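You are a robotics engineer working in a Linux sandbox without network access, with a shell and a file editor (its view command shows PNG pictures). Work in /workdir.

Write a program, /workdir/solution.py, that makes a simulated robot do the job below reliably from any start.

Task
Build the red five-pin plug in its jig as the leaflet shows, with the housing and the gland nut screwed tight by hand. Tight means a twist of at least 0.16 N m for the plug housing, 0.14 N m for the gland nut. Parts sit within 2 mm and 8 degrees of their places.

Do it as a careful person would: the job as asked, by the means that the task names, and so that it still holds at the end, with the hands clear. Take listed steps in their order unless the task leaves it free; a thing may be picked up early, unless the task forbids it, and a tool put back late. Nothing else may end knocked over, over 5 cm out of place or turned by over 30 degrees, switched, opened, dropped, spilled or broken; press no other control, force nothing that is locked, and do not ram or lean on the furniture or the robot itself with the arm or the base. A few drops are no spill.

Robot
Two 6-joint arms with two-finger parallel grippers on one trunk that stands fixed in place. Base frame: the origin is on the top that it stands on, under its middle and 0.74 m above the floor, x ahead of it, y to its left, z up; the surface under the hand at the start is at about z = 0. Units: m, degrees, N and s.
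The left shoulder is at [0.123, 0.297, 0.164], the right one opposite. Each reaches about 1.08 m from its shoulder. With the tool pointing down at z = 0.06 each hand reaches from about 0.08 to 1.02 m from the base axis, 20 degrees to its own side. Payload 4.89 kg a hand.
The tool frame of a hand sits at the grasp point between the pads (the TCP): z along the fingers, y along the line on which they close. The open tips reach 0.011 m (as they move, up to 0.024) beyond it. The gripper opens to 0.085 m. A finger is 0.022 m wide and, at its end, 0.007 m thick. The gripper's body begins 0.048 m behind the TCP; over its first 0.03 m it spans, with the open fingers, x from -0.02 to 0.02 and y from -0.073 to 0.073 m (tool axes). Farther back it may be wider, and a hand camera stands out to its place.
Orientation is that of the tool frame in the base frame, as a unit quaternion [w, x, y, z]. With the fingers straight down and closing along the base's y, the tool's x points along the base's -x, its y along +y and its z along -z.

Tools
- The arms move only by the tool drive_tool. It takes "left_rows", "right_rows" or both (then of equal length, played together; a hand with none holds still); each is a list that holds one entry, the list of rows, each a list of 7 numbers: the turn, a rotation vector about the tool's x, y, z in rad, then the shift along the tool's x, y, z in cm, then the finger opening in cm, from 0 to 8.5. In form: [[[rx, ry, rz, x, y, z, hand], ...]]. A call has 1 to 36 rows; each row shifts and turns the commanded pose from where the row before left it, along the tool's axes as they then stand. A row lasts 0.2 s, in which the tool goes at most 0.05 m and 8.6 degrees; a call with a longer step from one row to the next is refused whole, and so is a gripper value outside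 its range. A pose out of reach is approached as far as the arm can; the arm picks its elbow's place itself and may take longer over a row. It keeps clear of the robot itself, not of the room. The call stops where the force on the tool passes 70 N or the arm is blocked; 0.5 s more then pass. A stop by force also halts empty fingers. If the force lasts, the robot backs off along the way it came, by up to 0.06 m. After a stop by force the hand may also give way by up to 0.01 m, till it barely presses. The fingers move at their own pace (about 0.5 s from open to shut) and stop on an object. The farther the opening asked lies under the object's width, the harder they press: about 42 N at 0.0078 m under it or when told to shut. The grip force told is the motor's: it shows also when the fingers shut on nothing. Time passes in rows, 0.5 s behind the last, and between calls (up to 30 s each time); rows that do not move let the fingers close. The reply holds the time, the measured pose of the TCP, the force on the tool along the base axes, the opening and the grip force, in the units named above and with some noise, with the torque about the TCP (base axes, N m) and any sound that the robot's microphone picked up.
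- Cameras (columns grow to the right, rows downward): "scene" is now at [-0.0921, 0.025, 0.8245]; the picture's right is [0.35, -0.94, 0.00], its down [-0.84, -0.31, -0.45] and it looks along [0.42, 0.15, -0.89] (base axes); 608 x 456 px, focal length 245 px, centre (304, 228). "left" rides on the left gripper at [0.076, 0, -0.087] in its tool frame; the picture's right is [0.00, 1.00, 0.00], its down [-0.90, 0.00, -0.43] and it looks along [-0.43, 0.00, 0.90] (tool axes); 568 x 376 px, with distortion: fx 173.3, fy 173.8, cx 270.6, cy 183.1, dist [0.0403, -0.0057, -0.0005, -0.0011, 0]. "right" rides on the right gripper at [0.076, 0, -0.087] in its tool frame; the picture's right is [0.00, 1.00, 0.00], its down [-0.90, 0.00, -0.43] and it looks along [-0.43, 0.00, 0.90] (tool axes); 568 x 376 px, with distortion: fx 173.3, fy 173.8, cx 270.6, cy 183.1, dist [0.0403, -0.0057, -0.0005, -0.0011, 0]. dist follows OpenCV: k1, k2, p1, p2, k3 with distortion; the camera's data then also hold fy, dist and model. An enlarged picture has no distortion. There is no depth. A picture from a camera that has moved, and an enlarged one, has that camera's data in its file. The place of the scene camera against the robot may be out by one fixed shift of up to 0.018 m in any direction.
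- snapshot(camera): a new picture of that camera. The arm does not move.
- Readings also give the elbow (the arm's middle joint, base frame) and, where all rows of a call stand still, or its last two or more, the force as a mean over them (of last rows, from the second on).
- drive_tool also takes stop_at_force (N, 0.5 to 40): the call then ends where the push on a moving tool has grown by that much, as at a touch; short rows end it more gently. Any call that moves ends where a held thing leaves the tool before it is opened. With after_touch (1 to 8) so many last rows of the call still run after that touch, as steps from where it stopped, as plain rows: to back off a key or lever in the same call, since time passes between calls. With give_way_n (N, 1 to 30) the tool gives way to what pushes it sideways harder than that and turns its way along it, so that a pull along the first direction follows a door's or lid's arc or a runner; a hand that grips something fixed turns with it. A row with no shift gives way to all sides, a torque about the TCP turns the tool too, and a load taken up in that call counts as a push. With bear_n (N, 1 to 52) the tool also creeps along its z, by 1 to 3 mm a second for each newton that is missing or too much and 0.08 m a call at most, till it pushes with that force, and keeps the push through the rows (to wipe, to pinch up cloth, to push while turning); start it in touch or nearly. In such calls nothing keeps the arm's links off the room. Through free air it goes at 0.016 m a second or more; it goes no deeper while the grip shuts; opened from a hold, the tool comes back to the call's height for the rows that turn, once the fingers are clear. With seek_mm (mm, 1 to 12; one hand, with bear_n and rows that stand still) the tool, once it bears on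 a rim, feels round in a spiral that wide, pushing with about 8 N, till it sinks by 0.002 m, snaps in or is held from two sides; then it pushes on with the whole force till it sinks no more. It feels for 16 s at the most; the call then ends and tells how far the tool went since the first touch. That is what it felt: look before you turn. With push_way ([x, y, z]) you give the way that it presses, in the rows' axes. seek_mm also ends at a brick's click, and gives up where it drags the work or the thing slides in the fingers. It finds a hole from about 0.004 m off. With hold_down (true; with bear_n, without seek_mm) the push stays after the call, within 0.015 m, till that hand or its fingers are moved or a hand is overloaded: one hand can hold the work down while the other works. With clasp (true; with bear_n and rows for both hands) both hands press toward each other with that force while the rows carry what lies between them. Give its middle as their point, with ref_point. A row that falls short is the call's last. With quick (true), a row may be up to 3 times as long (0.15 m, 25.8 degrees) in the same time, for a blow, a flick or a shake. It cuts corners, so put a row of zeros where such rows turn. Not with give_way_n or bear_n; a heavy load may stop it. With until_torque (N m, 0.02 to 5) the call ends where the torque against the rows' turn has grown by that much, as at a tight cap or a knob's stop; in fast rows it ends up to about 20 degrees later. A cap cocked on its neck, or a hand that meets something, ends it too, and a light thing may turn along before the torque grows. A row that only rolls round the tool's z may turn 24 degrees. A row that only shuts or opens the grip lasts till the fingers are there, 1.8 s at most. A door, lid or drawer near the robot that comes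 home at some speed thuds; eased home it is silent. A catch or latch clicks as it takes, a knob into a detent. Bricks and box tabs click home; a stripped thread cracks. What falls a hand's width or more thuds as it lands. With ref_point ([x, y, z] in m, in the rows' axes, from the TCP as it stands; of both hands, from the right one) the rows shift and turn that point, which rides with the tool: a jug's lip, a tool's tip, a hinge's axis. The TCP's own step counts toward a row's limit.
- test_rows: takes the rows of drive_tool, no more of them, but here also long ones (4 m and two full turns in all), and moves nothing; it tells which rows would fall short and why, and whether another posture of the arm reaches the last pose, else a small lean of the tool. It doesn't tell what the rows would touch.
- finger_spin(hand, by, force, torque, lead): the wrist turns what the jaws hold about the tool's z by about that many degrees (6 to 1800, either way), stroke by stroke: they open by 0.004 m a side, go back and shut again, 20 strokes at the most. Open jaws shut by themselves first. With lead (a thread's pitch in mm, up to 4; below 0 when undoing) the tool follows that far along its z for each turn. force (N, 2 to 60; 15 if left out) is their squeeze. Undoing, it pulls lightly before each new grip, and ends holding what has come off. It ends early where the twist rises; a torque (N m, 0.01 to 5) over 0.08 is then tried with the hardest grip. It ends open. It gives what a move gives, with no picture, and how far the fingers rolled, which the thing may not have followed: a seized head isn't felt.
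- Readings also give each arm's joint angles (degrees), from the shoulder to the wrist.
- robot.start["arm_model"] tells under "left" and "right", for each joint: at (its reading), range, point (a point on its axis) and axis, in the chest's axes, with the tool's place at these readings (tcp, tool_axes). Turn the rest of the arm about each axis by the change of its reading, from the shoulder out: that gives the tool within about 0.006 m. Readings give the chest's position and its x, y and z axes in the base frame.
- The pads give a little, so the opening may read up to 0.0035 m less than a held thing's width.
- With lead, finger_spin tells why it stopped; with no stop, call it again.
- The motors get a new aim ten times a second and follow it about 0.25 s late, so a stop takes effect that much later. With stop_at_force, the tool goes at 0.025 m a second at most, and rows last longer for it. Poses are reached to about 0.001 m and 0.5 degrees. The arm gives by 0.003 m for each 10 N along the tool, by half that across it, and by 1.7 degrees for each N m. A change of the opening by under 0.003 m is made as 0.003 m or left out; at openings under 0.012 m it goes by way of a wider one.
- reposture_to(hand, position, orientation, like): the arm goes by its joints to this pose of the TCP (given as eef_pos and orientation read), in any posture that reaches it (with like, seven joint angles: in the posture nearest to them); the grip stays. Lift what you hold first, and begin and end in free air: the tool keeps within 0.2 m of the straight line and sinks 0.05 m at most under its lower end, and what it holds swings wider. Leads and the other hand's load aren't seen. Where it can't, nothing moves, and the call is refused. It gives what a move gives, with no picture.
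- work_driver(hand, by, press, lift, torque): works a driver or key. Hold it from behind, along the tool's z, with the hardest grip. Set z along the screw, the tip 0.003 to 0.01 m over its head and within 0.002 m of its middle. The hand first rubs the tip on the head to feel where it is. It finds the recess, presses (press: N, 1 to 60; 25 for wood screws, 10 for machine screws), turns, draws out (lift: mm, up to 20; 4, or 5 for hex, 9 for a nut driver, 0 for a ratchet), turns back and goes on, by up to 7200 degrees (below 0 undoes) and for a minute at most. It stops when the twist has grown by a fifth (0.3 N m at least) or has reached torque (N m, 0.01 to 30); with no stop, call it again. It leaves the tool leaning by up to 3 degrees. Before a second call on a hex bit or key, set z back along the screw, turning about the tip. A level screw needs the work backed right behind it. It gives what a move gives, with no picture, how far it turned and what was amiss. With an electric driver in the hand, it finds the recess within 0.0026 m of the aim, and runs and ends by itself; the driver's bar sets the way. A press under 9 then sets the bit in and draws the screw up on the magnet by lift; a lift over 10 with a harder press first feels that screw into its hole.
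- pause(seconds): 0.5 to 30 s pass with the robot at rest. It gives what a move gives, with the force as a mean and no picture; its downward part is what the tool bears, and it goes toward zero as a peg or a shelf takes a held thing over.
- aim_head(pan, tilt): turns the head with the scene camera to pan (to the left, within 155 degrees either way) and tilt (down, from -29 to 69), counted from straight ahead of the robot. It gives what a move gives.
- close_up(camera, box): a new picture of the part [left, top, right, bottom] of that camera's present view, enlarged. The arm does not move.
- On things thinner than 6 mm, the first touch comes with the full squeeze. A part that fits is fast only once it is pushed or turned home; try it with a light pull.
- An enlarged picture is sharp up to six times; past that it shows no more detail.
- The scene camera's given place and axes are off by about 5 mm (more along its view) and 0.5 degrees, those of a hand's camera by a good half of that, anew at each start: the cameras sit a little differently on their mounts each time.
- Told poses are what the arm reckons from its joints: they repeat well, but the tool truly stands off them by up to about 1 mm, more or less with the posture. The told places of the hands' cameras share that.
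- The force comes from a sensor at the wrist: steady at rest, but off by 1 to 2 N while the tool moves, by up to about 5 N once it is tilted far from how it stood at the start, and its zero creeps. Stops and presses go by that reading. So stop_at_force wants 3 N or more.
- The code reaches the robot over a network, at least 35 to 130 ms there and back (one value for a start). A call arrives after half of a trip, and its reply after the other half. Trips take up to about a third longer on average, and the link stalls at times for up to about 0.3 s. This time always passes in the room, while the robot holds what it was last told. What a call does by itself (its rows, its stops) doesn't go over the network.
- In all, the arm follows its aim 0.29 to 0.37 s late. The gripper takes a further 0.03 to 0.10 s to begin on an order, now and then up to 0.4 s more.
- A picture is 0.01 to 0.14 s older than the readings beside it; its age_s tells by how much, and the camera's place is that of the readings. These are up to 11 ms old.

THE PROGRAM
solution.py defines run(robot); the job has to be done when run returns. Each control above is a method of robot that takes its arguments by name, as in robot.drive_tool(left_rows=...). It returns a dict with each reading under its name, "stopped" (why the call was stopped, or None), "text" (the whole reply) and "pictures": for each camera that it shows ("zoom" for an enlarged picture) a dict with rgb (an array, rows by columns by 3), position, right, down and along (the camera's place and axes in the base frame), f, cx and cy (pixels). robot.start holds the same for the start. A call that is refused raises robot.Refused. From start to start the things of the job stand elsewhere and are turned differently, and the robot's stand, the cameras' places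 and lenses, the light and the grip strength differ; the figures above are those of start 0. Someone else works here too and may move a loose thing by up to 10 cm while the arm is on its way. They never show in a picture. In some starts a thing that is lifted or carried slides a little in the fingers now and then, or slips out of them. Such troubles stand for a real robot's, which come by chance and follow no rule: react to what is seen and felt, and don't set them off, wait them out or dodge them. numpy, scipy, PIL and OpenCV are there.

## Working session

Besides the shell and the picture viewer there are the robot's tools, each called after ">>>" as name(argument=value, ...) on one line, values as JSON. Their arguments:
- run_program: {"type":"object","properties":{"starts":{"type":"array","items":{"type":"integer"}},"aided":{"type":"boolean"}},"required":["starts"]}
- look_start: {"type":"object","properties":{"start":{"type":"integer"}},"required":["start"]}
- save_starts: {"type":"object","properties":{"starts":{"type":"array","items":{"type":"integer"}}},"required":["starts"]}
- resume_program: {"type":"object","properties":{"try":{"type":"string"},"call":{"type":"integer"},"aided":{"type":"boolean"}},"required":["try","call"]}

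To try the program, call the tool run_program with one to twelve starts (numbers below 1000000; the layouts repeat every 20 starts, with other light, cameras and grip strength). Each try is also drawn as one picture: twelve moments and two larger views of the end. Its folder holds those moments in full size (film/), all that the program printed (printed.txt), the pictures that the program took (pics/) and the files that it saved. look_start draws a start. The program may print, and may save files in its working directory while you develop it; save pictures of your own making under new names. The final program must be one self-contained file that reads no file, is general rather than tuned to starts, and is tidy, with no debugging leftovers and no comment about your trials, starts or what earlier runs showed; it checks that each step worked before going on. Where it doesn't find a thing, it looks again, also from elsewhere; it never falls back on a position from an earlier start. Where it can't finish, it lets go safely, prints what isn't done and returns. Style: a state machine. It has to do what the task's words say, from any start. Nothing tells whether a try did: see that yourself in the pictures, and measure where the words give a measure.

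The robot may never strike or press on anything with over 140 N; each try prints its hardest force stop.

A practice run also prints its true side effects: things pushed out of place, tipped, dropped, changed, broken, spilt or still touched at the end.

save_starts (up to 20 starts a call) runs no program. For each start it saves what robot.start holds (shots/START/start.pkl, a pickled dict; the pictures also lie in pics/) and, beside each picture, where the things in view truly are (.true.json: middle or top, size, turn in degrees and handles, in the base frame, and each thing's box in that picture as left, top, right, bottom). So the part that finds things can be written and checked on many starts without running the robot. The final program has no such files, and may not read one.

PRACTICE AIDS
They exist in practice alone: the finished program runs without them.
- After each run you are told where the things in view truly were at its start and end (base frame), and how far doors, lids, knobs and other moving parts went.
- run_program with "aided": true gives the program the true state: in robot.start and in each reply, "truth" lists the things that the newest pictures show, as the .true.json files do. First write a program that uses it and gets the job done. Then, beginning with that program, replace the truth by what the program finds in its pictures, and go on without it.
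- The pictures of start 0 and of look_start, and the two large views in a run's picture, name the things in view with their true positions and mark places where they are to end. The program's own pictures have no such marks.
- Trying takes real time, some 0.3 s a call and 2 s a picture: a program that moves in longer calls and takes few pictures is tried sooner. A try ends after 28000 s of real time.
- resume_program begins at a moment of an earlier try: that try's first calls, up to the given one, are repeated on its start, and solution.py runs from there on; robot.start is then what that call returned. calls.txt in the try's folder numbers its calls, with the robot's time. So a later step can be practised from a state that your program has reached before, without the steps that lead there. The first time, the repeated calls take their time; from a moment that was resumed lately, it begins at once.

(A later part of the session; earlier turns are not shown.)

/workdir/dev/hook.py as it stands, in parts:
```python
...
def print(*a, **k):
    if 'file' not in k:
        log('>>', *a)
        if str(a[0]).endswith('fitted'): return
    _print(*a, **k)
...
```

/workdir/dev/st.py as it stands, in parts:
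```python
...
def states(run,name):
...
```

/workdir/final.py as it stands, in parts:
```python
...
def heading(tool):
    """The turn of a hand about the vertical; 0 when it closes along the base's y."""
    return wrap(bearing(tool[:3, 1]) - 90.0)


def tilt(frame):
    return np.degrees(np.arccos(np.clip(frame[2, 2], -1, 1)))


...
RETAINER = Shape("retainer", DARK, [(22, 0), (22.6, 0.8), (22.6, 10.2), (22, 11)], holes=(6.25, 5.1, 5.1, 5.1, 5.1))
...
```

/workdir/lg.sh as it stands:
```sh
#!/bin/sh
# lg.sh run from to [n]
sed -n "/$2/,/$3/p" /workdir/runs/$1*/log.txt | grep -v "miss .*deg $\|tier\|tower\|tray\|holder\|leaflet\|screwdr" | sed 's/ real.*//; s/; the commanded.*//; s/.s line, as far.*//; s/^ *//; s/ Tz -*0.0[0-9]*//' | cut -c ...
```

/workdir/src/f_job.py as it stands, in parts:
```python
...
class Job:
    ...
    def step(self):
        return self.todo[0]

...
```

```bash
cd /workdir && cat dev/hook.py dev/st.py dev/sum.py dev/ov.py dev/off.py dev/sub.py; ls runs/026*; ls runs/026_start36 | head -5
```

```text
# ======== development hook ========
import pickle, time, traceback, sys, os
np.set_printoptions(precision=1, suppress=True, linewidth=200)
LOG = open('log.txt', 'w', buffering=1); T0 = time.time(); G = dict(n=0, pic=0, truth={}, quiet=0)
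def log(*a): print(*a, file=LOG)
def desc(f): return '%s yaw %.1f tilt %.1f' % (origin(f), bearing(f[:3, 0]), tilt(f))
class Spy:
    def __init__(s, r): s.r = r; s.start = r.start; s.Refused = r.Refused
    def __getattr__(s, name):
        def call(**k):
            try: r = getattr(s.r, name)(**k)
            except s.r.Refused as e: log('   REFUSED', name, e); raise
            G['n'] += 1; G['reply'] = r
            if name == 'test_rows':
                if 'fall short' in r['text']: G['short'] = G.get('short', 0) + 1
                return r
            if name == 'close_up': G['picture'] = r['pictures']['zoom']
            else:
                h = k.get('hand') or ('left' if 'left_rows' in k else 'right')
                extra = [l for l in r['text'].split('\n') if not l.startswith(('left', 'right', 'time', 'chest', 'head', 'stopped', 'truth', 'stops so far'))]
                log('   #%d %.0fs %s %s' % (G['n'], r['time_s'], name[:5], h[0]), np.array(r[h + '_eef_pos']) * 1000, 'gap %.1f' % (r[h + '_finger_gap'] * 1000),
                    'F', r[h + '_wrist_force'], 'Tz', r[h + '_torque'][2], (r['stopped'] or '').replace('the commanded pose now lies on the row', '').replace('the force on the tool changed by as much as was asked', 'TOUCH')[:150], str(extra)[:200] if extra else '')
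            if name == 'close_up': G['now'] = r.get('truth') or []
            return r
        return call
_look = Arm.look
def look(self, point, size):
    v = _look(self, point, size); G['pic'] += 1; v.id = G['pic']
    pickle.dump(dict(picture=G['picture'], tcp=origin(self.tool), gap=self.gap, mount=self.mount, truth=G['now'], jig=self.jig, held=G['job'].held), open('p%03d.pkl' % v.id, 'wb'))
    log('   picture p%03d' % v.id, 'at', np.array(point))
    for t in G['now']:
        key = (t['name'], tuple(t['centre']), t.get('tilt'))
        if key not in G['truth']:
            G['truth'][key] = 1; log('      TRUE', t['name'], np.array(t['centre']) * 1000, 'yaw', t.get('yaw'), 'tilt', t.get('tilt'), t.get('foot_top_z'))
    return v
Arm.look = look
def quiet(f):
    def g(*a, **k):
        G['quiet'] += 1
        try: return f(*a, **k)
        finally: G['quiet'] -= 1
    return g
_fit = fit_pose
def fit_pose(views, shape, frame, freedom, *a, **k):
    f, s = _fit(views, shape, frame, freedom, *a, **k)
    if not G['quiet']: log('      fit', shape.name, list(freedom), 'moved', origin(f) - origin(frame), '->', desc(f), 'support %.2f' % s)
    return f, s
measure = quiet(measure)
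_cal = quiet(calibrate)
def calibrate(views, jig):
    r = _cal(views, jig); log('      mount', r[0].round(2).tolist(), desc(r[1]), 'misfit %.2f' % r[2]); return r
_survey = quiet(Bench.survey)
def survey(self, *a, **k):
    r = _survey(self, *a, **k)
    for x in r: log('      seen', x.shape.name, '%.2f' % x.score, desc(x.frame))
    return r
Bench.survey = survey
_plan = Job.plan
def plan(self, *a, **k):
    r = _plan(self, *a, **k)
    if r is None: log('      plan none lean X'); return r
    t = a[0].frame @ r; log('      plan', self.arm.side, 'heading %.0f lean %.0f' % (heading(t), 180 - tilt(t)), 'shorts', G.pop('short', 0)); return r
Job.plan = plan
_move = Arm.move
def move(self, *t, **k):
    r = _move(self, *t, **k); e = inverse(t[-1]) @ self.tool
    log('      miss', origin(self.tool) - origin(t[-1]), '%.1f deg' % np.linalg.norm(rotation_vector(e)), '' if r else 'FAILED'); return r
Arm.move = move
Job.DEFAULTS = dict(tight=False, choice=None)
_fos = quiet(Job.find_on_seat)
def fos(self, v):
    f, s = _fos(self, v); log('      on seat', origin(f) - origin(self.seat(self.arm)), 'tilt %.1f high %.0f support %.2f' % (tilt(f), bearing(-f[:3, 2]), s)); return f, s
Job.find_on_seat = fos
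SH = {v.name: v for v in (JIG, SHROUD, GASKET, EARTH_PIN, THIN_PIN, RETAINER, HOUSING, SEAL, RING, NUT)}
def snap(job, name):
    class P(pickle.Pickler):
        def persistent_id(s, o):
            if isinstance(o, Shape): return ('shape', o.name)
            if isinstance(o, Step): return ('step', [i for i, x in enumerate(STEPS) if x is o][0])
            if isinstance(o, Sighting): return ('sighting', (o.score, o.shape.name, o.frame))
            if isinstance(o, Arm): return ('arm', o.side)
    arms = {a.side: {k: ({x: y for x, y in v.items() if x != 'pictures'} if k == 'reply' else v) for k, v in vars(a).items() if k != 'robot'} for a in job.arms}
    for d in arms.values(): d['lens'] = dict(d['lens'], rgb=np.zeros(d['lens']['rgb'].shape[:2] + (0,)))
    P(open('s%03d.pkl' % G['n'], 'wb')).dump((name, {k: v for k, v in vars(job).items() if k not in ('robot', 'bench', 'raise_hands')}, {k: v for k, v in vars(job.bench).items() if k != 'cells'}, arms, G['pic']))
def restore(robot, path):
    arms = {s: Arm.__new__(Arm) for s in ('left', 'right')}; seen = {}
    class U(pickle.Unpickler):
        def persistent_load(s, p):
            k, v = p
            if k == 'sighting': return seen.setdefault(v[2].tobytes(), Sighting(v[0], SH[v[1]], v[2]))
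            return SH[v] if k == 'shape' else STEPS[v] if k == 'step' else arms[v]
    name, j, b, a, G['pic'] = U(open(path, 'rb')).load()
    for s in arms: vars(arms[s]).update(a[s], robot=robot)
    job = Job.__new__(Job); vars(job).update(getattr(Job, 'DEFAULTS', {})); vars(job).update(j, robot=robot, bench=Bench()); vars(job.bench).update(b)
    G['n'] = int(path[-7:-4]); return job, name
RESUME = None
def state(name):
    f = getattr(Job, name)
    def g(self, *a):
        log('%s [%s] #%d real %.0f cpu %.0f' % (name.upper(), self.todo[0].shape.name if self.todo else '', G['n'], time.time() - T0, time.process_time())); snap(self, name); return f(self, *a)
    setattr(Job, name, g)
for n in 'raise_hands find_jig calibrate_cameras search approach pick carry line_up insert release screw inspect press unscrew lost finish give_up set_down'.split():
    if hasattr(Job, n): state(n)
_print = print
def print(*a, **k):
    if 'file' not in k:
        log('>>', *a)
        if str(a[0]).endswith('fitted'): return
    _print(*a, **k)
def run(robot):
    if RESUME:
        job, name = restore(Spy(robot), RESUME[0]); job.raise_hands = getattr(job, RESUME[1] or name)
    else: job = Job(Spy(robot))
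    G['job'] = job
    try: job.run()
    except Exception: log(traceback.format_exc()); _print(traceback.format_exc()[-400:])
    _print('real %.0f s, pictures %d' % (time.time() - T0, G['pic']))
exec(open('/workdir/dev/off.py').read())
import re
os.makedirs('/tmp/x',exist_ok=True); os.chdir('/tmp/x')
SH = {v.name: v for v in (JIG, SHROUD, GASKET, EARTH_PIN, THIN_PIN, RETAINER, HOUSING, SEAL, RING, NUT)}
_h=open('/workdir/dev/hook.py').read(); G={}
exec(_h[_h.index('def restore'):_h.index('RESUME = None')])
def states(run,name):
    run=glob.glob('/workdir/runs/'+run)[0]; L=open(run+'/log.txt').read().split('\n')
    for i,l in enumerate(L):
        if l.startswith(name+' '):
            n=int(re.search(r'#(\d+)',l).group(1)); pics=[]
            for m in L[i+1:]:
                if re.match('[A-Z]',m): break
                if 'picture p' in m: pics.append(run+'/'+m.split()[1]+'.pkl')
            yield restore(None,run+'/s%03d.pkl'%n)[0],pics
import sys,glob,re
for run in sorted(glob.glob('/workdir/runs/'+sys.argv[1]+'*'),key=lambda r:int(r.split('start')[1])):
    try: L=open(run+'/log.txt').read().split('\n')
    except FileNotFoundError: continue
    parts=[];cur=None;seq=''
    A=dict(SEARCH='s',APPROACH='a',PICK='p',CARRY='c',LINE_UP='l',INSERT='i',RELEASE='r',SCREW='w',INSPECT='v',LOST='X',PRESS='P',GIVE_UP='G',SET_DOWN='D',UNSCREW='U',FREE='F')
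    for l in L:
        m=re.match(r'([A-Z_]+) \[(.*)\] #',l)
        if m and m.group(1) in A: seq+=A[m.group(1)]; cur=m.group(2)
        if l.strip().startswith('plan') and 'lean 0' not in l: seq+='(%s)'%l.split('lean ')[1].split()[0]
        if 'felt' in l or 'seek' in l or 'spiral' in l or 'first touch' in l: seq+='~'
        if 'passed its limit' in l: seq+='!70!'
        if 'blocked' in l: seq+='!B!'
        if l.startswith('>>'):
            if l.endswith('fitted'):
                if seq not in ('sapclirv','sapclirwv'): parts.append(cur+':'+seq)
                seq=''
            elif 'slipped' not in l: parts.append((cur+':'+seq+' ' if seq else '')+l[3:90]); seq=''
        if 'Error' in l: parts.append(cur+':'+seq+' '+l)
    print(run.split('/')[-1],' | '.join(parts))
exec(open('/workdir/dev/off.py').read())
run=glob.glob('/workdir/runs/'+sys.argv[1]+'*')[0]; cols=int(sys.argv[2]); sc=float(sys.argv[3]); ims=[]
for n in sys.argv[4:]:
    v=load(run+'/p%03d.pkl'%int(n)); ims.append(show(v,[],sc,n))
sheet(ims,cols)
import sys,glob,pickle,time,os
for n in ('a_base','b_shapes','c_vision','d_arm','e_bench','f_job'): exec(open(f'/workdir/src/{n}.py').read())
np.set_printoptions(precision=2,suppress=True,linewidth=200)
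NAMES={'plug shroud':SHROUD,'plug housing':HOUSING,'gland nut':NUT,'pin retainer':RETAINER,'gasket':GASKET,'cable seal':SEAL,'clamp ring':RING,'thick earth pin':EARTH_PIN,'thin pin':THIN_PIN}
def load(f,mount=None,gap=85):
    d=pickle.load(open(f,'rb'))
    if 'picture' in d: v=View(d['picture'],d['tcp'],d['gap'],d.get('mount',np.zeros(6)) if mount is None else mount); v.raw=d['picture']['rgb']
    else: v=View(d,d['tcp']*1000,gap,np.zeros(6) if mount is None else mount); v.raw=d['rgb']
    v.d=d; return v
PAL=np.array([[0,0,0],[0,120,0],[0,0,255],[255,128,0],[200,0,0],[255,255,0],[40,40,40],[255,255,255]],np.uint8)
def show(v,items=(),sc=1.5,txt='',crop=None):
    im=cv2.resize(v.raw,None,fx=sc,fy=sc,interpolation=cv2.INTER_CUBIC)
    for sh,fr in items:
        e=Edges(v,sh,fr,.5)
        if not len(e.points): continue
        w=e.match(np.zeros(len(e.points)),.2)[0]
        for u,q in zip((e.pixels+.5)*sc-.5,w): cv2.circle(im,(int(u[0]*16),int(u[1]*16)),13,(0,255,255) if q>.4 else (255,0,255),-1,cv2.LINE_AA,4)
    cv2.putText(im,txt,(4,14),0,.45,(255,255,0),1); return im
def sheet(ims,cols,name='/workdir/v.png'):
    H=max(i.shape[0] for i in ims)+2; W=max(i.shape[1] for i in ims)+2
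    ims=[np.pad(i,((0,H-i.shape[0]),(0,W-i.shape[1]),(0,0))) for i in ims]
    while len(ims)%cols: ims.append(ims[0]*0)
    cv2.imwrite(name,np.vstack([np.hstack(ims[i:i+cols]) for i in range(0,len(ims),cols)])[:,:,::-1])
def conv(x):
    x=np.array(x); m=inverse(CAMERA)@shift(*(origin(CAMERA)+x[:3]))@turn(*x[3:])@pose(rotation=CAMERA[:3,:3]); return np.r_[origin(m),rotation_vector(m)]
M2={'left':conv([0.843,0.305,-3.33,-0.48,0.012,0.106]),'right':conv([-0.646,0.272,3.709,0.179,0.006,-0.032])}
def resp(v,P,T):
    if not hasattr(v,'gx'): v.gx=cv2.Sobel(v.rgb,cv2.CV_32F,1,0,ksize=1)/2; v.gy=cv2.Sobel(v.rgb,cv2.CV_32F,0,1,ksize=1)/2
    u=v.project(P); t=unit(v.project(P+.05*T)-u); g=u.astype(np.float32).reshape(-1,u.shape[-2],2); t=t.reshape(g.shape)
    G=np.linalg.norm(cv2.remap(v.gx,g,None,cv2.INTER_CUBIC)*t[...,1:]-cv2.remap(v.gy,g,None,cv2.INTER_CUBIC)*t[...,:1],axis=-1)
    return (G/(G+10)).reshape(u.shape[:-1])
def rimscan(items,sh,w=1.6,quiet=False):
    g=np.arange(-w,w+.01,.1); DR,DZ=np.meshgrid(g,g,indexing='ij'); maps=[]
    groups={}
    for r,z,mid in sh.rims: groups.setdefault((round(r,2),round(z,2),bool(np.any(mid))),[]).append(mid)
    for (r,z,_),mids in groups.items():
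        S=0;N=0
        for mid in mids:
          for v,fr in items:
            P,T=circle(r,z,60,mid); ok=v.sees(apply(fr,P),[(sh,fr)])
            if sh is JIG: ok&=(P[:,0]<0)|(abs(P[:,1])>5)
            if ok.sum()<2: continue
            o=np.cross(T,UP)[ok]; Q=P[ok]+DR.reshape(-1,1,1)*o+DZ.reshape(-1,1,1)*UP
            S=S+resp(v,apply(fr,Q),T[ok]@fr[:3,:3].T).sum(1); N+=ok.sum()
        if N<10: print('  rim',r,z,'unseen'); continue
        S=(S/N).reshape(DR.shape); mx=cv2.dilate(S,np.ones((5,5))); pk=sorted([(S[i,j],r+g[i],z+g[j]) for i,j in zip(*np.nonzero(S==mx))])[::-1][:2]
        print('  rim',r,z,'n',N,'here %.2f'%S[len(g)//2,len(g)//2],' '.join('(%.1f,%.1f)%.2f'%(a,b,s) for s,a,b in pk))
def sub(f,a,b):
    f='/workdir/src/'+f
    import glob; f=glob.glob(f+'*')[0]
    s=open(f).read(); assert s.count(a)==1,(f,a,s.count(a)); open(f,'w').write(s.replace(a,b))
def cut(f,a,b,new):
    import glob; f=glob.glob('/workdir/src/'+f+'*')[0]
    s=open(f).read(); assert s.count(a)==1,(f,a,s.count(a)); i=s.index(a); j=s.index(b,i+1) if b else len(s); open(f,'w').write(s[:i]+new+s[j:])
runs/026_start30:
calls.txt
film
film.png
log.txt
p001.pkl
p002.pkl
p003.pkl
p004.pkl
p005.pkl
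p006.pkl
p007.pkl
p008.pkl
p009.pkl
p010.pkl
p011.pkl
p012.pkl
p013.pkl
p014.pkl
p015.pkl
p016.pkl
p017.pkl
p018.pkl
p019.pkl
p020.pkl
p021.pkl
p022.pkl
p023.pkl
p024.pkl
p025.pkl
p026.pkl
p027.pkl
p028.pkl
p029.pkl
p030.pkl
p031.pkl
p032.pkl
p033.pkl
p034.pkl
p035.pkl
p036.pkl
p037.pkl
p038.pkl
p039.pkl
p040.pkl
p041.pkl
p042.pkl
p043.pkl
p044.pkl
p045.pkl
p046.pkl
p047.pkl
p048.pkl
p049.pkl
p050.pkl
p051.pkl
p052.pkl
p053.pkl
pics
printed.txt
s000.pkl
s004.pkl
s007.pkl
s032.pkl
s058.pkl
s061.pkl
s064.pkl
s066.pkl
s067.pkl
s070.pkl
s072.pkl
s074.pkl
s078.pkl
s083.pkl
s085.pkl
s086.pkl
s090.pkl
s093.pkl
s095.pkl
s099.pkl
s102.pkl
s104.pkl
s105.pkl
s108.pkl
s110.pkl
s112.pkl
s115.pkl
s118.pkl
s120.pkl
s121.pkl
s124.pkl
s126.pkl
s128.pkl
s131.pkl
s134.pkl
s136.pkl
s137.pkl
s141.pkl
s143.pkl
s145.pkl
s148.pkl
s151.pkl
s153.pkl
s154.pkl
s157.pkl
s159.pkl
s161.pkl
s165.pkl
s168.pkl
s170.pkl
s171.pkl
s174.pkl
s176.pkl
s178.pkl
s181.pkl
s185.pkl
s187.pkl
s188.pkl
s191.pkl
s193.pkl
s195.pkl
s199.pkl
s202.pkl
s204.pkl
s205.pkl
s208.pkl
s209.pkl
s212.pkl
s214.pkl
s218.pkl
s221.pkl
s223.pkl
s224.pkl
s227.pkl
s229.pkl
s231.pkl
s234.pkl
s237.pkl
s239.pkl
s240.pkl
s243.pkl
s245.pkl
s247.pkl
s262.pkl
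s265.pkl
s267.pkl
s268.pkl
s271.pkl
s273.pkl
s277.pkl
s279.pkl
solution.py

runs/026_start31:
calls.txt
film
film.png
log.txt
p001.pkl
p002.pkl
p003.pkl
p004.pkl
p005.pkl
p006.pkl
p007.pkl
p008.pkl
p009.pkl
p010.pkl
p011.pkl
p012.pkl
p013.pkl
p014.pkl
p015.pkl
p016.pkl
p017.pkl
p018.pkl
p019.pkl
p020.pkl
p021.pkl
p022.pkl
p023.pkl
p024.pkl
p025.pkl
p026.pkl
p027.pkl
p028.pkl
p029.pkl
p030.pkl
p031.pkl
p032.pkl
p033.pkl
p034.pkl
p035.pkl
p036.pkl
p037.pkl
p038.pkl
p039.pkl
p040.pkl
p041.pkl
p042.pkl
p043.pkl
p044.pkl
p045.pkl
p046.pkl
p047.pkl
p048.pkl
p049.pkl
p050.pkl
p051.pkl
p052.pkl
p053.pkl
p054.pkl
p055.pkl
p056.pkl
p057.pkl
p058.pkl
pics
printed.txt
s000.pkl
s004.pkl
s007.pkl
s032.pkl
s058.pkl
s061.pkl
s064.pkl
s066.pkl
s067.pkl
s071.pkl
s073.pkl
s075.pkl
s078.pkl
s083.pkl
s085.pkl
s086.pkl
s089.pkl
s092.pkl
s094.pkl
s098.pkl
s109.pkl
s112.pkl
s115.pkl
s117.pkl
s118.pkl
s121.pkl
s123.pkl
s125.pkl
s128.pkl
s131.pkl
s133.pkl
s134.pkl
s137.pkl
s139.pkl
s141.pkl
s144.pkl
s147.pkl
s149.pkl
s150.pkl
s155.pkl
s157.pkl
s159.pkl
s162.pkl
s165.pkl
s167.pkl
s168.pkl
s173.pkl
s175.pkl
s177.pkl
s180.pkl
s184.pkl
s186.pkl
s187.pkl
s190.pkl
s192.pkl
s194.pkl
s197.pkl
s200.pkl
s205.pkl
s207.pkl
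s208.pkl
s213.pkl
s215.pkl
s217.pkl
s232.pkl
s235.pkl
s237.pkl
s238.pkl
s241.pkl
s243.pkl
s248.pkl
s250.pkl
s254.pkl
s259.pkl
s261.pkl
s262.pkl
s267.pkl
s269.pkl
s271.pkl
s274.pkl
s279.pkl
s281.pkl
s282.pkl
s287.pkl
s289.pkl
s291.pkl
s306.pkl
s309.pkl
s311.pkl
s312.pkl
s317.pkl
s319.pkl
s323.pkl
s325.pkl
solution.py

runs/026_start32:
calls.txt
film
film.png
log.txt
p001.pkl
p002.pkl
p003.pkl
p004.pkl
p005.pkl
p006.pkl
p007.pkl
p008.pkl
p009.pkl
p010.pkl
p011.pkl
p012.pkl
p013.pkl
p014.pkl
p015.pkl
p016.pkl
p017.pkl
p018.pkl
p019.pkl
p020.pkl
p021.pkl
p022.pkl
p023.pkl
p024.pkl
p025.pkl
p026.pkl
p027.pkl
p028.pkl
p029.pkl
p030.pkl
p031.pkl
p032.pkl
p033.pkl
p034.pkl
p035.pkl
p036.pkl
p037.pkl
p038.pkl
p039.pkl
p040.pkl
p041.pkl
p042.pkl
p043.pkl
p044.pkl
p045.pkl
p046.pkl
p047.pkl
p048.pkl
p049.pkl
p050.pkl
p051.pkl
p052.pkl
p053.pkl
p054.pkl
p055.pkl
pics
printed.txt
s000.pkl
s004.pkl
s007.pkl
s032.pkl
s058.pkl
s061.pkl
s064.pkl
s066.pkl
s067.pkl
s070.pkl
s072.pkl
s074.pkl
s094.pkl
s099.pkl
s101.pkl
s102.pkl
s105.pkl
s108.pkl
s110.pkl
s114.pkl
s117.pkl
s120.pkl
s123.pkl
s125.pkl
s126.pkl
s130.pkl
s132.pkl
s134.pkl
s137.pkl
s140.pkl
s142.pkl
s143.pkl
s146.pkl
s148.pkl
s150.pkl
s153.pkl
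s156.pkl
s158.pkl
s159.pkl
s162.pkl
s164.pkl
s166.pkl
s169.pkl
s172.pkl
s174.pkl
s175.pkl
s178.pkl
s180.pkl
s182.pkl
s185.pkl
s189.pkl
s191.pkl
s192.pkl
s197.pkl
s199.pkl
s201.pkl
s204.pkl
s207.pkl
s209.pkl
s210.pkl
s213.pkl
s215.pkl
s217.pkl
s221.pkl
s224.pkl
s226.pkl
s227.pkl
s230.pkl
s231.pkl
s234.pkl
s236.pkl
s240.pkl
s243.pkl
s245.pkl
s246.pkl
s249.pkl
s251.pkl
s253.pkl
s256.pkl
s259.pkl
s261.pkl
s262.pkl
s265.pkl
s267.pkl
s269.pkl
s284.pkl
s288.pkl
s290.pkl
s291.pkl
s294.pkl
s296.pkl
s301.pkl
s303.pkl
solution.py

runs/026_start34:
calls.txt
film
film.png
log.txt
p001.pkl
p002.pkl
p003.pkl
p004.pkl
p005.pkl
p006.pkl
p007.pkl
p008.pkl
p009.pkl
p010.pkl
p011.pkl
p012.pkl
p013.pkl
p014.pkl
p015.pkl
p016.pkl
p017.pkl
p018.pkl
p019.pkl
p020.pkl
p021.pkl
p022.pkl
p023.pkl
p024.pkl
p025.pkl
p026.pkl
p027.pkl
p028.pkl
p029.pkl
p030.pkl
p031.pkl
p032.pkl
p033.pkl
p034.pkl
p035.pkl
p036.pkl
p037.pkl
p038.pkl
p039.pkl
p040.pkl
p041.pkl
p042.pkl
p043.pkl
p044.pkl
p045.pkl
p046.pkl
p047.pkl
p048.pkl
pics
printed.txt
s000.pkl
s004.pkl
s007.pkl
s032.pkl
s058.pkl
s061.pkl
s064.pkl
s066.pkl
s083.pkl
s100.pkl
s117.pkl
s134.pkl
s151.pkl
s168.pkl
solution.py

runs/026_start35:
calls.txt
film
film.png
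log.txt
p001.pkl
p002.pkl
p003.pkl
p004.pkl
p005.pkl
p006.pkl
p007.pkl
p008.pkl
p009.pkl
p010.pkl
p011.pkl
p012.pkl
p013.pkl
p014.pkl
p015.pkl
p016.pkl
p017.pkl
p018.pkl
p019.pkl
p020.pkl
p021.pkl
p022.pkl
p023.pkl
p024.pkl
p025.pkl
p026.pkl
p027.pkl
p028.pkl
p029.pkl
p030.pkl
p031.pkl
p032.pkl
p033.pkl
p034.pkl
p035.pkl
p036.pkl
p037.pkl
p038.pkl
p039.pkl
p040.pkl
p041.pkl
p042.pkl
p043.pkl
p044.pkl
p045.pkl
p046.pkl
p047.pkl
p048.pkl
p049.pkl
p050.pkl
p051.pkl
p052.pkl
p053.pkl
p054.pkl
p055.pkl
p056.pkl
pics
printed.txt
s000.pkl
s004.pkl
s007.pkl
s032.pkl
s058.pkl
s061.pkl
s064.pkl
s066.pkl
s067.pkl
s070.pkl
s072.pkl
s074.pkl
s078.pkl
s083.pkl
s085.pkl
s086.pkl
s089.pkl
s092.pkl
s094.pkl
s098.pkl
s116.pkl
s120.pkl
s122.pkl
s123.pkl
s126.pkl
s128.pkl
s130.pkl
s133.pkl
s136.pkl
s138.pkl
s139.pkl
s143.pkl
s145.pkl
s147.pkl
s150.pkl
s154.pkl
s156.pkl
s157.pkl
s161.pkl
s163.pkl
s165.pkl
s177.pkl
s180.pkl
s182.pkl
s183.pkl
s186.pkl
s188.pkl
s190.pkl
s197.pkl
s200.pkl
s202.pkl
s203.pkl
s206.pkl
s208.pkl
s210.pkl
s213.pkl
s216.pkl
s218.pkl
s219.pkl
s223.pkl
s225.pkl
s227.pkl
s231.pkl
s234.pkl
s236.pkl
s237.pkl
s240.pkl
s241.pkl
s244.pkl
s246.pkl
s258.pkl
s264.pkl
s267.pkl
s273.pkl
s276.pkl
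s281.pkl
s283.pkl
s284.pkl
s289.pkl
s291.pkl
s293.pkl
s304.pkl
s309.pkl
s311.pkl
s312.pkl
s317.pkl
s319.pkl
s321.pkl
s345.pkl
s350.pkl
s352.pkl
s353.pkl
s358.pkl
s360.pkl
s366.pkl
s368.pkl
solution.py

runs/026_start36:
calls.txt
film
film.png
log.txt
p001.pkl
p002.pkl
p003.pkl
p004.pkl
p005.pkl
p006.pkl
p007.pkl
p008.pkl
p009.pkl
p010.pkl
p011.pkl
p012.pkl
p013.pkl
p014.pkl
p015.pkl
p016.pkl
p017.pkl
p018.pkl
p019.pkl
p020.pkl
p021.pkl
p022.pkl
p023.pkl
p024.pkl
p025.pkl
p026.pkl
p027.pkl
p028.pkl
p029.pkl
p030.pkl
p031.pkl
p032.pkl
p033.pkl
p034.pkl
p035.pkl
p036.pkl
p037.pkl
p038.pkl
p039.pkl
p040.pkl
p041.pkl
p042.pkl
p043.pkl
p044.pkl
p045.pkl
p046.pkl
p047.pkl
pics
printed.txt
s000.pkl
s004.pkl
s007.pkl
s032.pkl
s058.pkl
s061.pkl
s064.pkl
s066.pkl
s067.pkl
s070.pkl
s072.pkl
s074.pkl
s077.pkl
s082.pkl
s084.pkl
s085.pkl
s088.pkl
s091.pkl
s093.pkl
s097.pkl
s100.pkl
s102.pkl
s103.pkl
s106.pkl
s108.pkl
s110.pkl
s113.pkl
s117.pkl
s119.pkl
s120.pkl
s123.pkl
s125.pkl
s127.pkl
s130.pkl
s133.pkl
s135.pkl
s136.pkl
s139.pkl
s141.pkl
s143.pkl
s146.pkl
s149.pkl
s151.pkl
s152.pkl
s155.pkl
s157.pkl
s159.pkl
s162.pkl
s165.pkl
s167.pkl
s168.pkl
s172.pkl
s174.pkl
s176.pkl
s179.pkl
s185.pkl
s188.pkl
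s194.pkl
s197.pkl
s203.pkl
s206.pkl
s212.pkl
s215.pkl
s221.pkl
s224.pkl
s230.pkl
s233.pkl
s239.pkl
s242.pkl
s248.pkl
s251.pkl
solution.py

runs/026_start37:
calls.txt
film
film.png
log.txt
p001.pkl
p002.pkl
p003.pkl
p004.pkl
p005.pkl
p006.pkl
p007.pkl
p008.pkl
p009.pkl
p010.pkl
p011.pkl
p012.pkl
p013.pkl
p014.pkl
p015.pkl
p016.pkl
p017.pkl
p018.pkl
p019.pkl
p020.pkl
p021.pkl
p022.pkl
p023.pkl
p024.pkl
p025.pkl
p026.pkl
p027.pkl
p028.pkl
p029.pkl
p030.pkl
p031.pkl
p032.pkl
p033.pkl
p034.pkl
p035.pkl
p036.pkl
p037.pkl
p038.pkl
p039.pkl
p040.pkl
p041.pkl
p042.pkl
p043.pkl
p044.pkl
p045.pkl
p046.pkl
p047.pkl
p048.pkl
p049.pkl
p050.pkl
p051.pkl
p052.pkl
p053.pkl
pics
printed.txt
s000.pkl
s004.pkl
s007.pkl
s032.pkl
s058.pkl
s061.pkl
s064.pkl
s066.pkl
s067.pkl
s070.pkl
s072.pkl
s074.pkl
s077.pkl
s082.pkl
s084.pkl
s085.pkl
s090.pkl
s093.pkl
s095.pkl
s099.pkl
s102.pkl
s104.pkl
s105.pkl
s109.pkl
s111.pkl
s113.pkl
s116.pkl
s119.pkl
s121.pkl
s122.pkl
s125.pkl
s127.pkl
s129.pkl
s132.pkl
s135.pkl
s137.pkl
s138.pkl
s141.pkl
s143.pkl
s145.pkl
s148.pkl
s151.pkl
s153.pkl
s154.pkl
s157.pkl
s159.pkl
s161.pkl
s164.pkl
s167.pkl
s169.pkl
s170.pkl
s173.pkl
s175.pkl
s177.pkl
s180.pkl
s183.pkl
s185.pkl
s186.pkl
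s189.pkl
s191.pkl
s193.pkl
s197.pkl
s200.pkl
s202.pkl
s203.pkl
s206.pkl
s207.pkl
s210.pkl
s212.pkl
s216.pkl
s219.pkl
s221.pkl
s222.pkl
s225.pkl
s227.pkl
s229.pkl
s236.pkl
s239.pkl
s241.pkl
s242.pkl
s246.pkl
s248.pkl
s250.pkl
s268.pkl
s273.pkl
s275.pkl
s276.pkl
s279.pkl
s281.pkl
s285.pkl
s287.pkl
solution.py

runs/026_start38:
calls.txt
film
film.png
log.txt
p001.pkl
p002.pkl
p003.pkl
p004.pkl
p005.pkl
p006.pkl
p007.pkl
p008.pkl
p009.pkl
p010.pkl
p011.pkl
p012.pkl
p013.pkl
p014.pkl
p015.pkl
p016.pkl
p017.pkl
p018.pkl
p019.pkl
p020.pkl
p021.pkl
p022.pkl
p023.pkl
p024.pkl
p025.pkl
p026.pkl
p027.pkl
p028.pkl
p029.pkl
p030.pkl
p031.pkl
p032.pkl
p033.pkl
p034.pkl
p035.pkl
p036.pkl
p037.pkl
p038.pkl
p039.pkl
p040.pkl
p041.pkl
p042.pkl
p043.pkl
p044.pkl
p045.pkl
p046.pkl
p047.pkl
p048.pkl
p049.pkl
p050.pkl
p051.pkl
p052.pkl
p053.pkl
p054.pkl
p055.pkl
pics
printed.txt
s000.pkl
s004.pkl
s007.pkl
s032.pkl
s058.pkl
s061.pkl
s064.pkl
s066.pkl
s067.pkl
s070.pkl
s072.pkl
s074.pkl
s077.pkl
s082.pkl
s084.pkl
s085.pkl
s088.pkl
s091.pkl
s093.pkl
s097.pkl
s100.pkl
s102.pkl
s105.pkl
s108.pkl
s111.pkl
s113.pkl
s114.pkl
s118.pkl
s120.pkl
s122.pkl
s125.pkl
s128.pkl
s130.pkl
s131.pkl
s134.pkl
s136.pkl
s138.pkl
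s141.pkl
s144.pkl
s146.pkl
s147.pkl
s150.pkl
s152.pkl
s154.pkl
s157.pkl
s160.pkl
s162.pkl
s163.pkl
s166.pkl
s168.pkl
s170.pkl
s173.pkl
s176.pkl
s178.pkl
s179.pkl
s182.pkl
s184.pkl
s186.pkl
s189.pkl
s192.pkl
s194.pkl
s195.pkl
s199.pkl
s201.pkl
s203.pkl
s207.pkl
s210.pkl
s212.pkl
s213.pkl
s216.pkl
s217.pkl
s220.pkl
s222.pkl
s226.pkl
s229.pkl
s231.pkl
s232.pkl
s235.pkl
s237.pkl
s239.pkl
s242.pkl
s245.pkl
s247.pkl
s248.pkl
s251.pkl
s253.pkl
s255.pkl
s259.pkl
s263.pkl
s265.pkl
s266.pkl
s269.pkl
s270.pkl
s274.pkl
s276.pkl
solution.py

runs/026_start39:
calls.txt
film
film.png
log.txt
p001.pkl
p002.pkl
p003.pkl
p004.pkl
p005.pkl
p006.pkl
p007.pkl
p008.pkl
p009.pkl
p010.pkl
p011.pkl
p012.pkl
p013.pkl
p014.pkl
p015.pkl
p016.pkl
p017.pkl
p018.pkl
p019.pkl
p020.pkl
p021.pkl
p022.pkl
p023.pkl
p024.pkl
p025.pkl
p026.pkl
p027.pkl
p028.pkl
p029.pkl
p030.pkl
p031.pkl
p032.pkl
p033.pkl
p034.pkl
p035.pkl
p036.pkl
p037.pkl
p038.pkl
p039.pkl
p040.pkl
p041.pkl
p042.pkl
p043.pkl
p044.pkl
p045.pkl
p046.pkl
p047.pkl
p048.pkl
p049.pkl
p050.pkl
p051.pkl
p052.pkl
p053.pkl
p054.pkl
p055.pkl
p056.pkl
p057.pkl
p058.pkl
p059.pkl
p060.pkl
pics
printed.txt
s000.pkl
s004.pkl
s007.pkl
s032.pkl
s058.pkl
s061.pkl
s064.pkl
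s066.pkl
s067.pkl
s070.pkl
s072.pkl
s074.pkl
s077.pkl
s084.pkl
s086.pkl
s087.pkl
s090.pkl
s093.pkl
s097.pkl
s105.pkl
s107.pkl
s111.pkl
s114.pkl
s117.pkl
s119.pkl
s120.pkl
s123.pkl
s125.pkl
s127.pkl
s130.pkl
s133.pkl
s135.pkl
s136.pkl
s142.pkl
s144.pkl
s146.pkl
s149.pkl
s155.pkl
s158.pkl
s164.pkl
s167.pkl
s173.pkl
s176.pkl
s182.pkl
s185.pkl
s190.pkl
s192.pkl
s193.pkl
s198.pkl
s200.pkl
s202.pkl
s205.pkl
s210.pkl
s212.pkl
s213.pkl
s218.pkl
s220.pkl
s222.pkl
s225.pkl
s230.pkl
s232.pkl
s233.pkl
s238.pkl
s240.pkl
s242.pkl
s245.pkl
s250.pkl
s252.pkl
s253.pkl
s258.pkl
s260.pkl
s262.pkl
s266.pkl
s269.pkl
s271.pkl
s272.pkl
s275.pkl
s276.pkl
s279.pkl
s281.pkl
s285.pkl
s290.pkl
s292.pkl
s293.pkl
s298.pkl
s300.pkl
s302.pkl
s305.pkl
s310.pkl
s312.pkl
s313.pkl
s318.pkl
s320.pkl
s322.pkl
s337.pkl
s340.pkl
s342.pkl
s343.pkl
s346.pkl
s348.pkl
s352.pkl
s354.pkl
solution.py

runs/026_start41:
calls.txt
film
film.png
log.txt
p001.pkl
p002.pkl
p003.pkl
p004.pkl
p005.pkl
p006.pkl
p007.pkl
p008.pkl
p009.pkl
p010.pkl
p011.pkl
p012.pkl
p013.pkl
p014.pkl
p015.pkl
p016.pkl
p017.pkl
p018.pkl
p019.pkl
p020.pkl
p021.pkl
p022.pkl
p023.pkl
p024.pkl
p025.pkl
p026.pkl
p027.pkl
p028.pkl
p029.pkl
p030.pkl
p031.pkl
p032.pkl
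p033.pkl
p034.pkl
p035.pkl
p036.pkl
p037.pkl
p038.pkl
p039.pkl
p040.pkl
p041.pkl
p042.pkl
p043.pkl
p044.pkl
p045.pkl
p046.pkl
p047.pkl
p048.pkl
p049.pkl
p050.pkl
p051.pkl
p052.pkl
p053.pkl
p054.pkl
p055.pkl
p056.pkl
pics
printed.txt
s000.pkl
s004.pkl
s007.pkl
s032.pkl
s058.pkl
s061.pkl
s064.pkl
s066.pkl
s067.pkl
s070.pkl
s072.pkl
s074.pkl
s077.pkl
s082.pkl
s084.pkl
s085.pkl
s089.pkl
s092.pkl
s096.pkl
s104.pkl
s106.pkl
s110.pkl
s113.pkl
s117.pkl
s119.pkl
s120.pkl
s123.pkl
s125.pkl
s127.pkl
s130.pkl
s133.pkl
s135.pkl
s136.pkl
s139.pkl
s141.pkl
s143.pkl
s150.pkl
s153.pkl
s155.pkl
s156.pkl
s159.pkl
s161.pkl
s163.pkl
s167.pkl
s170.pkl
s172.pkl
s173.pkl
s176.pkl
s178.pkl
s180.pkl
s183.pkl
s186.pkl
s188.pkl
s189.pkl
s193.pkl
s195.pkl
s197.pkl
s200.pkl
s203.pkl
s205.pkl
s206.pkl
s209.pkl
s211.pkl
s213.pkl
s217.pkl
s220.pkl
s222.pkl
s223.pkl
s226.pkl
s227.pkl
s232.pkl
s234.pkl
s238.pkl
s241.pkl
s243.pkl
s244.pkl
s247.pkl
s249.pkl
s251.pkl
s254.pkl
s259.pkl
s261.pkl
s262.pkl
s265.pkl
s267.pkl
s269.pkl
s273.pkl
s276.pkl
s278.pkl
s279.pkl
s282.pkl
s283.pkl
s288.pkl
s290.pkl
solution.py

runs/026_start42:
calls.txt
film
film.png
log.txt
p001.pkl
p002.pkl
p003.pkl
p004.pkl
p005.pkl
p006.pkl
p007.pkl
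p008.pkl
p009.pkl
p010.pkl
p011.pkl
p012.pkl
p013.pkl
p014.pkl
p015.pkl
p016.pkl
p017.pkl
p018.pkl
p019.pkl
p020.pkl
p021.pkl
p022.pkl
p023.pkl
p024.pkl
p025.pkl
p026.pkl
p027.pkl
p028.pkl
p029.pkl
p030.pkl
p031.pkl
p032.pkl
p033.pkl
p034.pkl
p035.pkl
p036.pkl
p037.pkl
p038.pkl
p039.pkl
p040.pkl
p041.pkl
p042.pkl
p043.pkl
p044.pkl
p045.pkl
p046.pkl
p047.pkl
p048.pkl
p049.pkl
p050.pkl
p051.pkl
p052.pkl
p053.pkl
pics
printed.txt
s000.pkl
s004.pkl
s007.pkl
s032.pkl
s058.pkl
s061.pkl
s064.pkl
s066.pkl
s067.pkl
s070.pkl
s072.pkl
s074.pkl
s077.pkl
s082.pkl
s084.pkl
s085.pkl
s088.pkl
s091.pkl
s093.pkl
s097.pkl
s100.pkl
s102.pkl
s103.pkl
s108.pkl
s110.pkl
s112.pkl
s115.pkl
s118.pkl
s120.pkl
s121.pkl
s124.pkl
s126.pkl
s128.pkl
s131.pkl
s134.pkl
s136.pkl
s137.pkl
s140.pkl
s142.pkl
s144.pkl
s147.pkl
s150.pkl
s152.pkl
s153.pkl
s156.pkl
s158.pkl
s160.pkl
s163.pkl
s168.pkl
s170.pkl
s171.pkl
s174.pkl
s176.pkl
s178.pkl
s181.pkl
s184.pkl
s186.pkl
s187.pkl
s192.pkl
s194.pkl
s196.pkl
s200.pkl
s203.pkl
s205.pkl
s206.pkl
s209.pkl
s210.pkl
s213.pkl
s215.pkl
s219.pkl
s222.pkl
s224.pkl
s225.pkl
s230.pkl
s232.pkl
s234.pkl
s237.pkl
s242.pkl
s244.pkl
s245.pkl
s250.pkl
s252.pkl
s254.pkl
s269.pkl
s272.pkl
s274.pkl
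s275.pkl
s278.pkl
s280.pkl
s284.pkl
s286.pkl
solution.py

runs/026_start48:
calls.txt
film
film.png
log.txt
p001.pkl
p002.pkl
p003.pkl
p004.pkl
p005.pkl
p006.pkl
p007.pkl
p008.pkl
p009.pkl
p010.pkl
p011.pkl
p012.pkl
p013.pkl
p014.pkl
p015.pkl
p016.pkl
p017.pkl
p018.pkl
p019.pkl
p020.pkl
p021.pkl
p022.pkl
p023.pkl
p024.pkl
p025.pkl
p026.pkl
p027.pkl
p028.pkl
p029.pkl
p030.pkl
p031.pkl
p032.pkl
p033.pkl
p034.pkl
p035.pkl
p036.pkl
p037.pkl
p038.pkl
p039.pkl
p040.pkl
p041.pkl
p042.pkl
p043.pkl
p044.pkl
p045.pkl
p046.pkl
p047.pkl
p048.pkl
p049.pkl
p050.pkl
p051.pkl
p052.pkl
p053.pkl
p054.pkl
p055.pkl
p056.pkl
p057.pkl
pics
printed.txt
s000.pkl
s004.pkl
s007.pkl
s032.pkl
s058.pkl
s061.pkl
s064.pkl
s066.pkl
s067.pkl
s070.pkl
s072.pkl
s074.pkl
s077.pkl
s082.pkl
s084.pkl
s085.pkl
s089.pkl
s092.pkl
s096.pkl
s105.pkl
s107.pkl
s111.pkl
s115.pkl
s117.pkl
s118.pkl
s122.pkl
s124.pkl
s126.pkl
s129.pkl
s132.pkl
s134.pkl
s135.pkl
s138.pkl
s140.pkl
s142.pkl
s145.pkl
s148.pkl
s150.pkl
s151.pkl
s154.pkl
s156.pkl
s158.pkl
s161.pkl
s164.pkl
s166.pkl
s167.pkl
s170.pkl
s172.pkl
s174.pkl
s177.pkl
s181.pkl
s183.pkl
s184.pkl
s187.pkl
s189.pkl
s191.pkl
s194.pkl
s197.pkl
s199.pkl
s200.pkl
s203.pkl
s205.pkl
s207.pkl
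s211.pkl
s214.pkl
s216.pkl
s217.pkl
s220.pkl
s221.pkl
s224.pkl
s226.pkl
s230.pkl
s235.pkl
s238.pkl
s241.pkl
s244.pkl
s246.pkl
s247.pkl
s250.pkl
s252.pkl
s254.pkl
s257.pkl
s260.pkl
s262.pkl
s263.pkl
s266.pkl
s268.pkl
s270.pkl
s285.pkl
s288.pkl
s290.pkl
s291.pkl
s294.pkl
s296.pkl
s300.pkl
s302.pkl
solution.py
calls.txt
film
film.png
log.txt
p001.pkl
```

```bash
cd /workdir && ./lg.sh 026_start36 '^SEARCH .retainer' GIVE 70 200
```

```text
SEARCH [retainer] #176
APPROACH [retainer] #176
plan right heading 0 lean 0 shorts 0
#178 313s drive r [ 380.8 -126.8   99.1] gap 84.7 F [-0.3, -0.9, -0.2]  
picture p039 at [ 380.2 -126.6    9.5]
seen retainer 1.94 [ 380.  -126.9    4. ] yaw -171.6 tilt 0.0
PICK [retainer] #179
#180 316s drive r [ 380.7 -126.7   99.1] gap 58.9 F [-0.2, -0.5, -0.1]  
#181 317s drive r [ 379.9 -126.5   99.4] gap 58.9 F [-0.1, -0.6, -0.3]  
#182 318s drive r [ 379.9 -126.5   99.4] gap 58.9 F [-0.2, -0.6, -0.4]  
#183 322s drive r [ 379.7 -126.7   29.3] gap 58.9 F [-0.3, -0.7, 0.2]  
#184 323s drive r [ 379.8 -126.7   29.4] gap 58.9 F [-0.6, -0.8, 0.2]  
#185 325s drive r [ 379.7 -126.5   99.7] gap 58.9 F [-0.1, -0.6, -0.9]  
APPROACH [retainer] #185
plan right heading 15 lean 0 shorts 0
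#187 327s drive r [ 380.  -126.6  100.2] gap 84.7 F [-0.7, -0.9, 0.1]  
picture p040 at [ 380.  -126.9    9.5]
seen retainer 1.93 [ 380.  -126.8    4. ] yaw -171.5 tilt 0.0
PICK [retainer] #188
#189 330s drive r [ 380.  -126.6  100.2] gap 58.9 F [-0.7, -0.9, 0.1]  
#190 331s drive r [ 380.  -127.6   99.3] gap 58.9 F [-0.4, -0.2, 0.0]  
#191 332s drive r [ 380.2 -126.8  100.2] gap 58.9 F [-0.4, -0.6, 0.2]  
#192 336s drive r [ 379.6 -127.    29.5] gap 58.9 F [0.1, -0.7, 0.0]  
#193 337s drive r [ 379.6 -127.    29.6] gap 58.9 F [0.0, -0.8, 0.2]  
#194 339s drive r [ 380.2 -126.8  100.5] gap 58.9 F [-0.4, -0.7, -0.7]  
APPROACH [retainer] #194
plan right heading -15 lean 0 shorts 0
#196 342s drive r [ 380.6 -126.8  100.1] gap 84.7 F [-0.2, -0.5, 0.3]  
picture p041 at [ 380.  -126.8    9.5]
seen retainer 1.99 [ 380.4 -126.5    4. ] yaw -171.6 tilt 0.0
seen cable seal 2.15 [ 389.5 -190.5    4. ] yaw 0.0 tilt 0.0
PICK [retainer] #197
#198 344s drive r [ 380.6 -126.9  100.2] gap 58.9 F [-0.4, -0.7, 0.1]  
#199 346s drive r [ 380.4 -126.2   99.9] gap 58.9 F [0.0, -1.0, -0.1]  
#200 347s drive r [ 380.4 -126.2   99.9] gap 58.9 F [-0.3, -0.9, -0.1]  
#201 351s drive r [ 379.8 -126.9   29.5] gap 58.9 F [-0.3, -0.4, -0.2]  
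#202 352s drive r [ 379.8 -126.9   29.6] gap 58.9 F [-0.5, -0.1, -0.1]  
#203 354s drive r [ 379.9 -127.    99.9] gap 58.9 F [-0.7, -0.6, -0.6]  
APPROACH [retainer] #203
plan right heading 30 lean 0 shorts 0
#205 357s drive r [ 380.  -126.3  100. ] gap 84.7 F [-0.4, -0.6, 0.1]  
picture p042 at [ 380.4 -126.5    9.5]
seen retainer 1.96 [ 380.3 -127.1    4. ] yaw -171.6 tilt 0.0
PICK [retainer] #206
#207 360s drive r [ 379.9 -127.3  100. ] gap 58.9 F [-0.7, -0.6, 0.1]  
#208 361s drive r [ 380.8 -127.5  100. ] gap 58.9 F [-0.6, -0.5, -0.3]  
#209 362s drive r [ 380.8 -127.5  100. ] gap 58.9 F [-0.8, -0.6, -0.2]  
#210 367s drive r [ 380.  -127.1   29.5] gap 58.9 F [-0.6, -0.4, -0.2]  
#211 368s drive r [ 379.9 -127.    29.5] gap 58.9 F [-0.6, -0.3, 0.1]  
#212 369s drive r [ 379.6 -127.1   99.9] gap 58.9 F [-0.8, -0.7, -0.5]  
APPROACH [retainer] #212
plan right heading -30 lean 0 shorts 0
#214 372s drive r [ 380.1 -126.9   99.8] gap 84.7 F [-0.5, -0.2, -0.3]  
picture p043 at [ 380.3 -127.1    9.5]
seen retainer 1.98 [ 380.1 -126.8    4. ] yaw -171.6 tilt 0.0
seen cable seal 2.18 [ 389.5 -190.8    4. ] yaw 0.0 tilt 0.0
PICK [retainer] #215
#216 375s drive r [ 380.1 -126.9   99.8] gap 58.9 F [-0.4, -0.3, -0.2]  
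#217 377s drive r [ 380.1 -126.8   99.8] gap 58.9 F [-0.6, -0.5, -0.3]  
#218 378s drive r [ 380.1 -126.9   99.8] gap 58.9 F [-0.5, -0.4, -0.2]  
#219 382s drive r [ 380.4 -126.6   30.1] gap 58.9 F [-0.4, -0.6, -0.2]  
#220 383s drive r [ 380.5 -126.5   30.2] gap 58.9 F [-0.2, -0.5, -0.1]  
#221 385s drive r [ 380.5 -126.7  100. ] gap 58.9 F [-0.2, -0.8, -0.9]  
APPROACH [retainer] #221
plan right heading 45 lean 0 shorts 0
#223 388s drive r [ 380.4 -126.1  100.7] gap 84.7 F [-0.6, -0.5, 0.0]  
picture p044 at [ 380.1 -126.8    9.5]
seen retainer 1.97 [ 380.3 -127.     4. ] yaw -171.5 tilt 0.0
seen cable seal 2.38 [ 389.6 -191.1    4. ] yaw 0.0 tilt 0.0
PICK [retainer] #224
```

```bash
cd /workdir && sed -n '/^SEARCH .retainer/,/GIVE/p' runs/026_start36/log.txt | grep -v TRUE | sed 's/ real.*//; s/^ *//' | cut -c1-170 | head -36; python3 - <<'E'
exec(open('/workdir/dev/st.py').read())
for j,p in states('026_start36','PICK'):
    if j.step.shape is RETAINER:
        a=j.arm; print(a.reply['right_joint angles'], a.yaw, heading(a.aim), tilt(a.aim), heading(a.tool), tilt(a.tool), a.reply['right_orientation'])
E
```

```text
SEARCH [retainer] #176
APPROACH [retainer] #176
plan right heading 0 lean 0 shorts 0
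#178 313s drive r [ 380.8 -126.8   99.1] gap 84.7 F [-0.3, -0.9, -0.2] Tz 0.01  
miss [ 0.6 -0.2 -0.9] 1.2 deg 
picture p039 at [ 380.2 -126.6    9.5]
seen retainer 1.94 [ 380.  -126.9    4. ] yaw -171.6 tilt 0.0
PICK [retainer] #179
#180 316s drive r [ 380.7 -126.7   99.1] gap 58.9 F [-0.2, -0.5, -0.1] Tz 0.01  
miss [ 0.7  0.2 -0.3] 1.3 deg 
#181 317s drive r [ 379.9 -126.5   99.4] gap 58.9 F [-0.1, -0.6, -0.3] Tz -0.01  
miss [-0.1  0.4 -0. ] 1.3 deg 
#182 318s drive r [ 379.9 -126.5   99.4] gap 58.9 F [-0.2, -0.6, -0.4] Tz -0.01  
miss [-0.1  0.4 -0. ] 1.3 deg 
#183 322s drive r [ 379.7 -126.7   29.3] gap 58.9 F [-0.3, -0.7, 0.2] Tz 0.01  
#184 323s drive r [ 379.8 -126.7   29.4] gap 58.9 F [-0.6, -0.8, 0.2] Tz 0.01  
#185 325s drive r [ 379.7 -126.5   99.7] gap 58.9 F [-0.1, -0.6, -0.9] Tz 0.02  
miss [-0.3  0.4  0.3] 1.2 deg 
APPROACH [retainer] #185
plan right heading 15 lean 0 shorts 0
#187 327s drive r [ 380.  -126.6  100.2] gap 84.7 F [-0.7, -0.9, 0.1] Tz 0.01  
miss [-0.   0.3  0.2] 1.1 deg 
picture p040 at [ 380.  -126.9    9.5]
seen retainer 1.93 [ 380.  -126.8    4. ] yaw -171.5 tilt 0.0
PICK [retainer] #188
#189 330s drive r [ 380.  -126.6  100.2] gap 58.9 F [-0.7, -0.9, 0.1] Tz 0.01  
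miss [-0.   0.2  0.1] 1.1 deg 
#190 331s drive r [ 380.  -127.6   99.3] gap 58.9 F [-0.4, -0.2, 0.0] Tz 0.01  
miss [-0.  -0.8 -0.8] 1.2 deg 
#191 332s drive r [ 380.2 -126.8  100.2] gap 58.9 F [-0.4, -0.6, 0.2] Tz 0.0  
miss [0.2 0.  0.1] 1.1 deg 
#192 336s drive r [ 379.6 -127.    29.5] gap 58.9 F [0.1, -0.7, 0.0] Tz 0.02  
#193 337s drive r [ 379.6 -127.    29.6] gap 58.9 F [0.0, -0.8, 0.2] Tz 0.02  
#194 339s drive r [ 380.2 -126.8  100.5] gap 58.9 F [-0.4, -0.7, -0.7] Tz -0.02  
miss [0.2 0.  0.4] 1.2 deg 
APPROACH [retainer] #194
[24.5, 1.3, 0.0, 127.8, 129.1, 90.0, 23.3] 0.0 1.0340596922201257 179.93337915383734 1.1458785410545715 179.8854142083103 [0.0, -0.01, 1.0, -0.001]
[24.5, 1.1, 0.0, 127.9, 129.1, 90.0, 8.4] 15.0 16.137829492818497 179.93594901313676 16.098107511440475 179.88539128659107 [0.001, -0.14, 0.99, 0.0]
[24.5, 1.2, 0.0, 127.8, 128.9, 90.1, 38.3] -15.0 -13.81100449904153 179.86770570793928 -13.781151213995685 179.7708686216137 [0.0, 0.12, 0.993, -0.002]
[24.6, 1.1, 0.0, 128.0, 129.2, 90.0, -6.5] 30.0 31.1631017745612 179.93757417154825 31.103420172254857 179.88536221352194 [0.001, -0.268, 0.963, 0.0]
[24.4, 1.1, 0.0, 128.0, 129.2, 89.8, 53.3] -30.0 -28.985855017725072 179.85561830534277 -28.962179777754386 179.77076262268042 [0.0, 0.25, 0.968, 0.002]
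[24.5, 1.1, 0.0, 127.9, 129.1, 90.0, -21.7] 45.0 46.243221820494455 179.85672449520936 46.15647759195406 179.74377411049704 [0.002, -0.392, 0.92, 0.001]
[24.6, 1.2, 0.0, 127.9, 129.1, 90.1, 23.4] 0.0 1.2065172360639167 179.92446795766057 1.2604575727269207 179.88541541133372 [0.0, -0.011, 1.0, -0.001]
[24.4, 1.1, 0.0, 127.9, 129.1, 89.9, 68.0] -45.0 -43.583752436866746 179.94299599017026 -43.53904281312259 179.88544753487798 [0.0, 0.371, 0.929, 0.001]
[24.6, 1.1, 0.0, 127.8, 129.0, 90.1, 8.1] 15.0 16.38123943797541 179.9212273094682 16.438434702742768 179.8854399215788 [0.0, -0.143, 0.99, -0.001]
```

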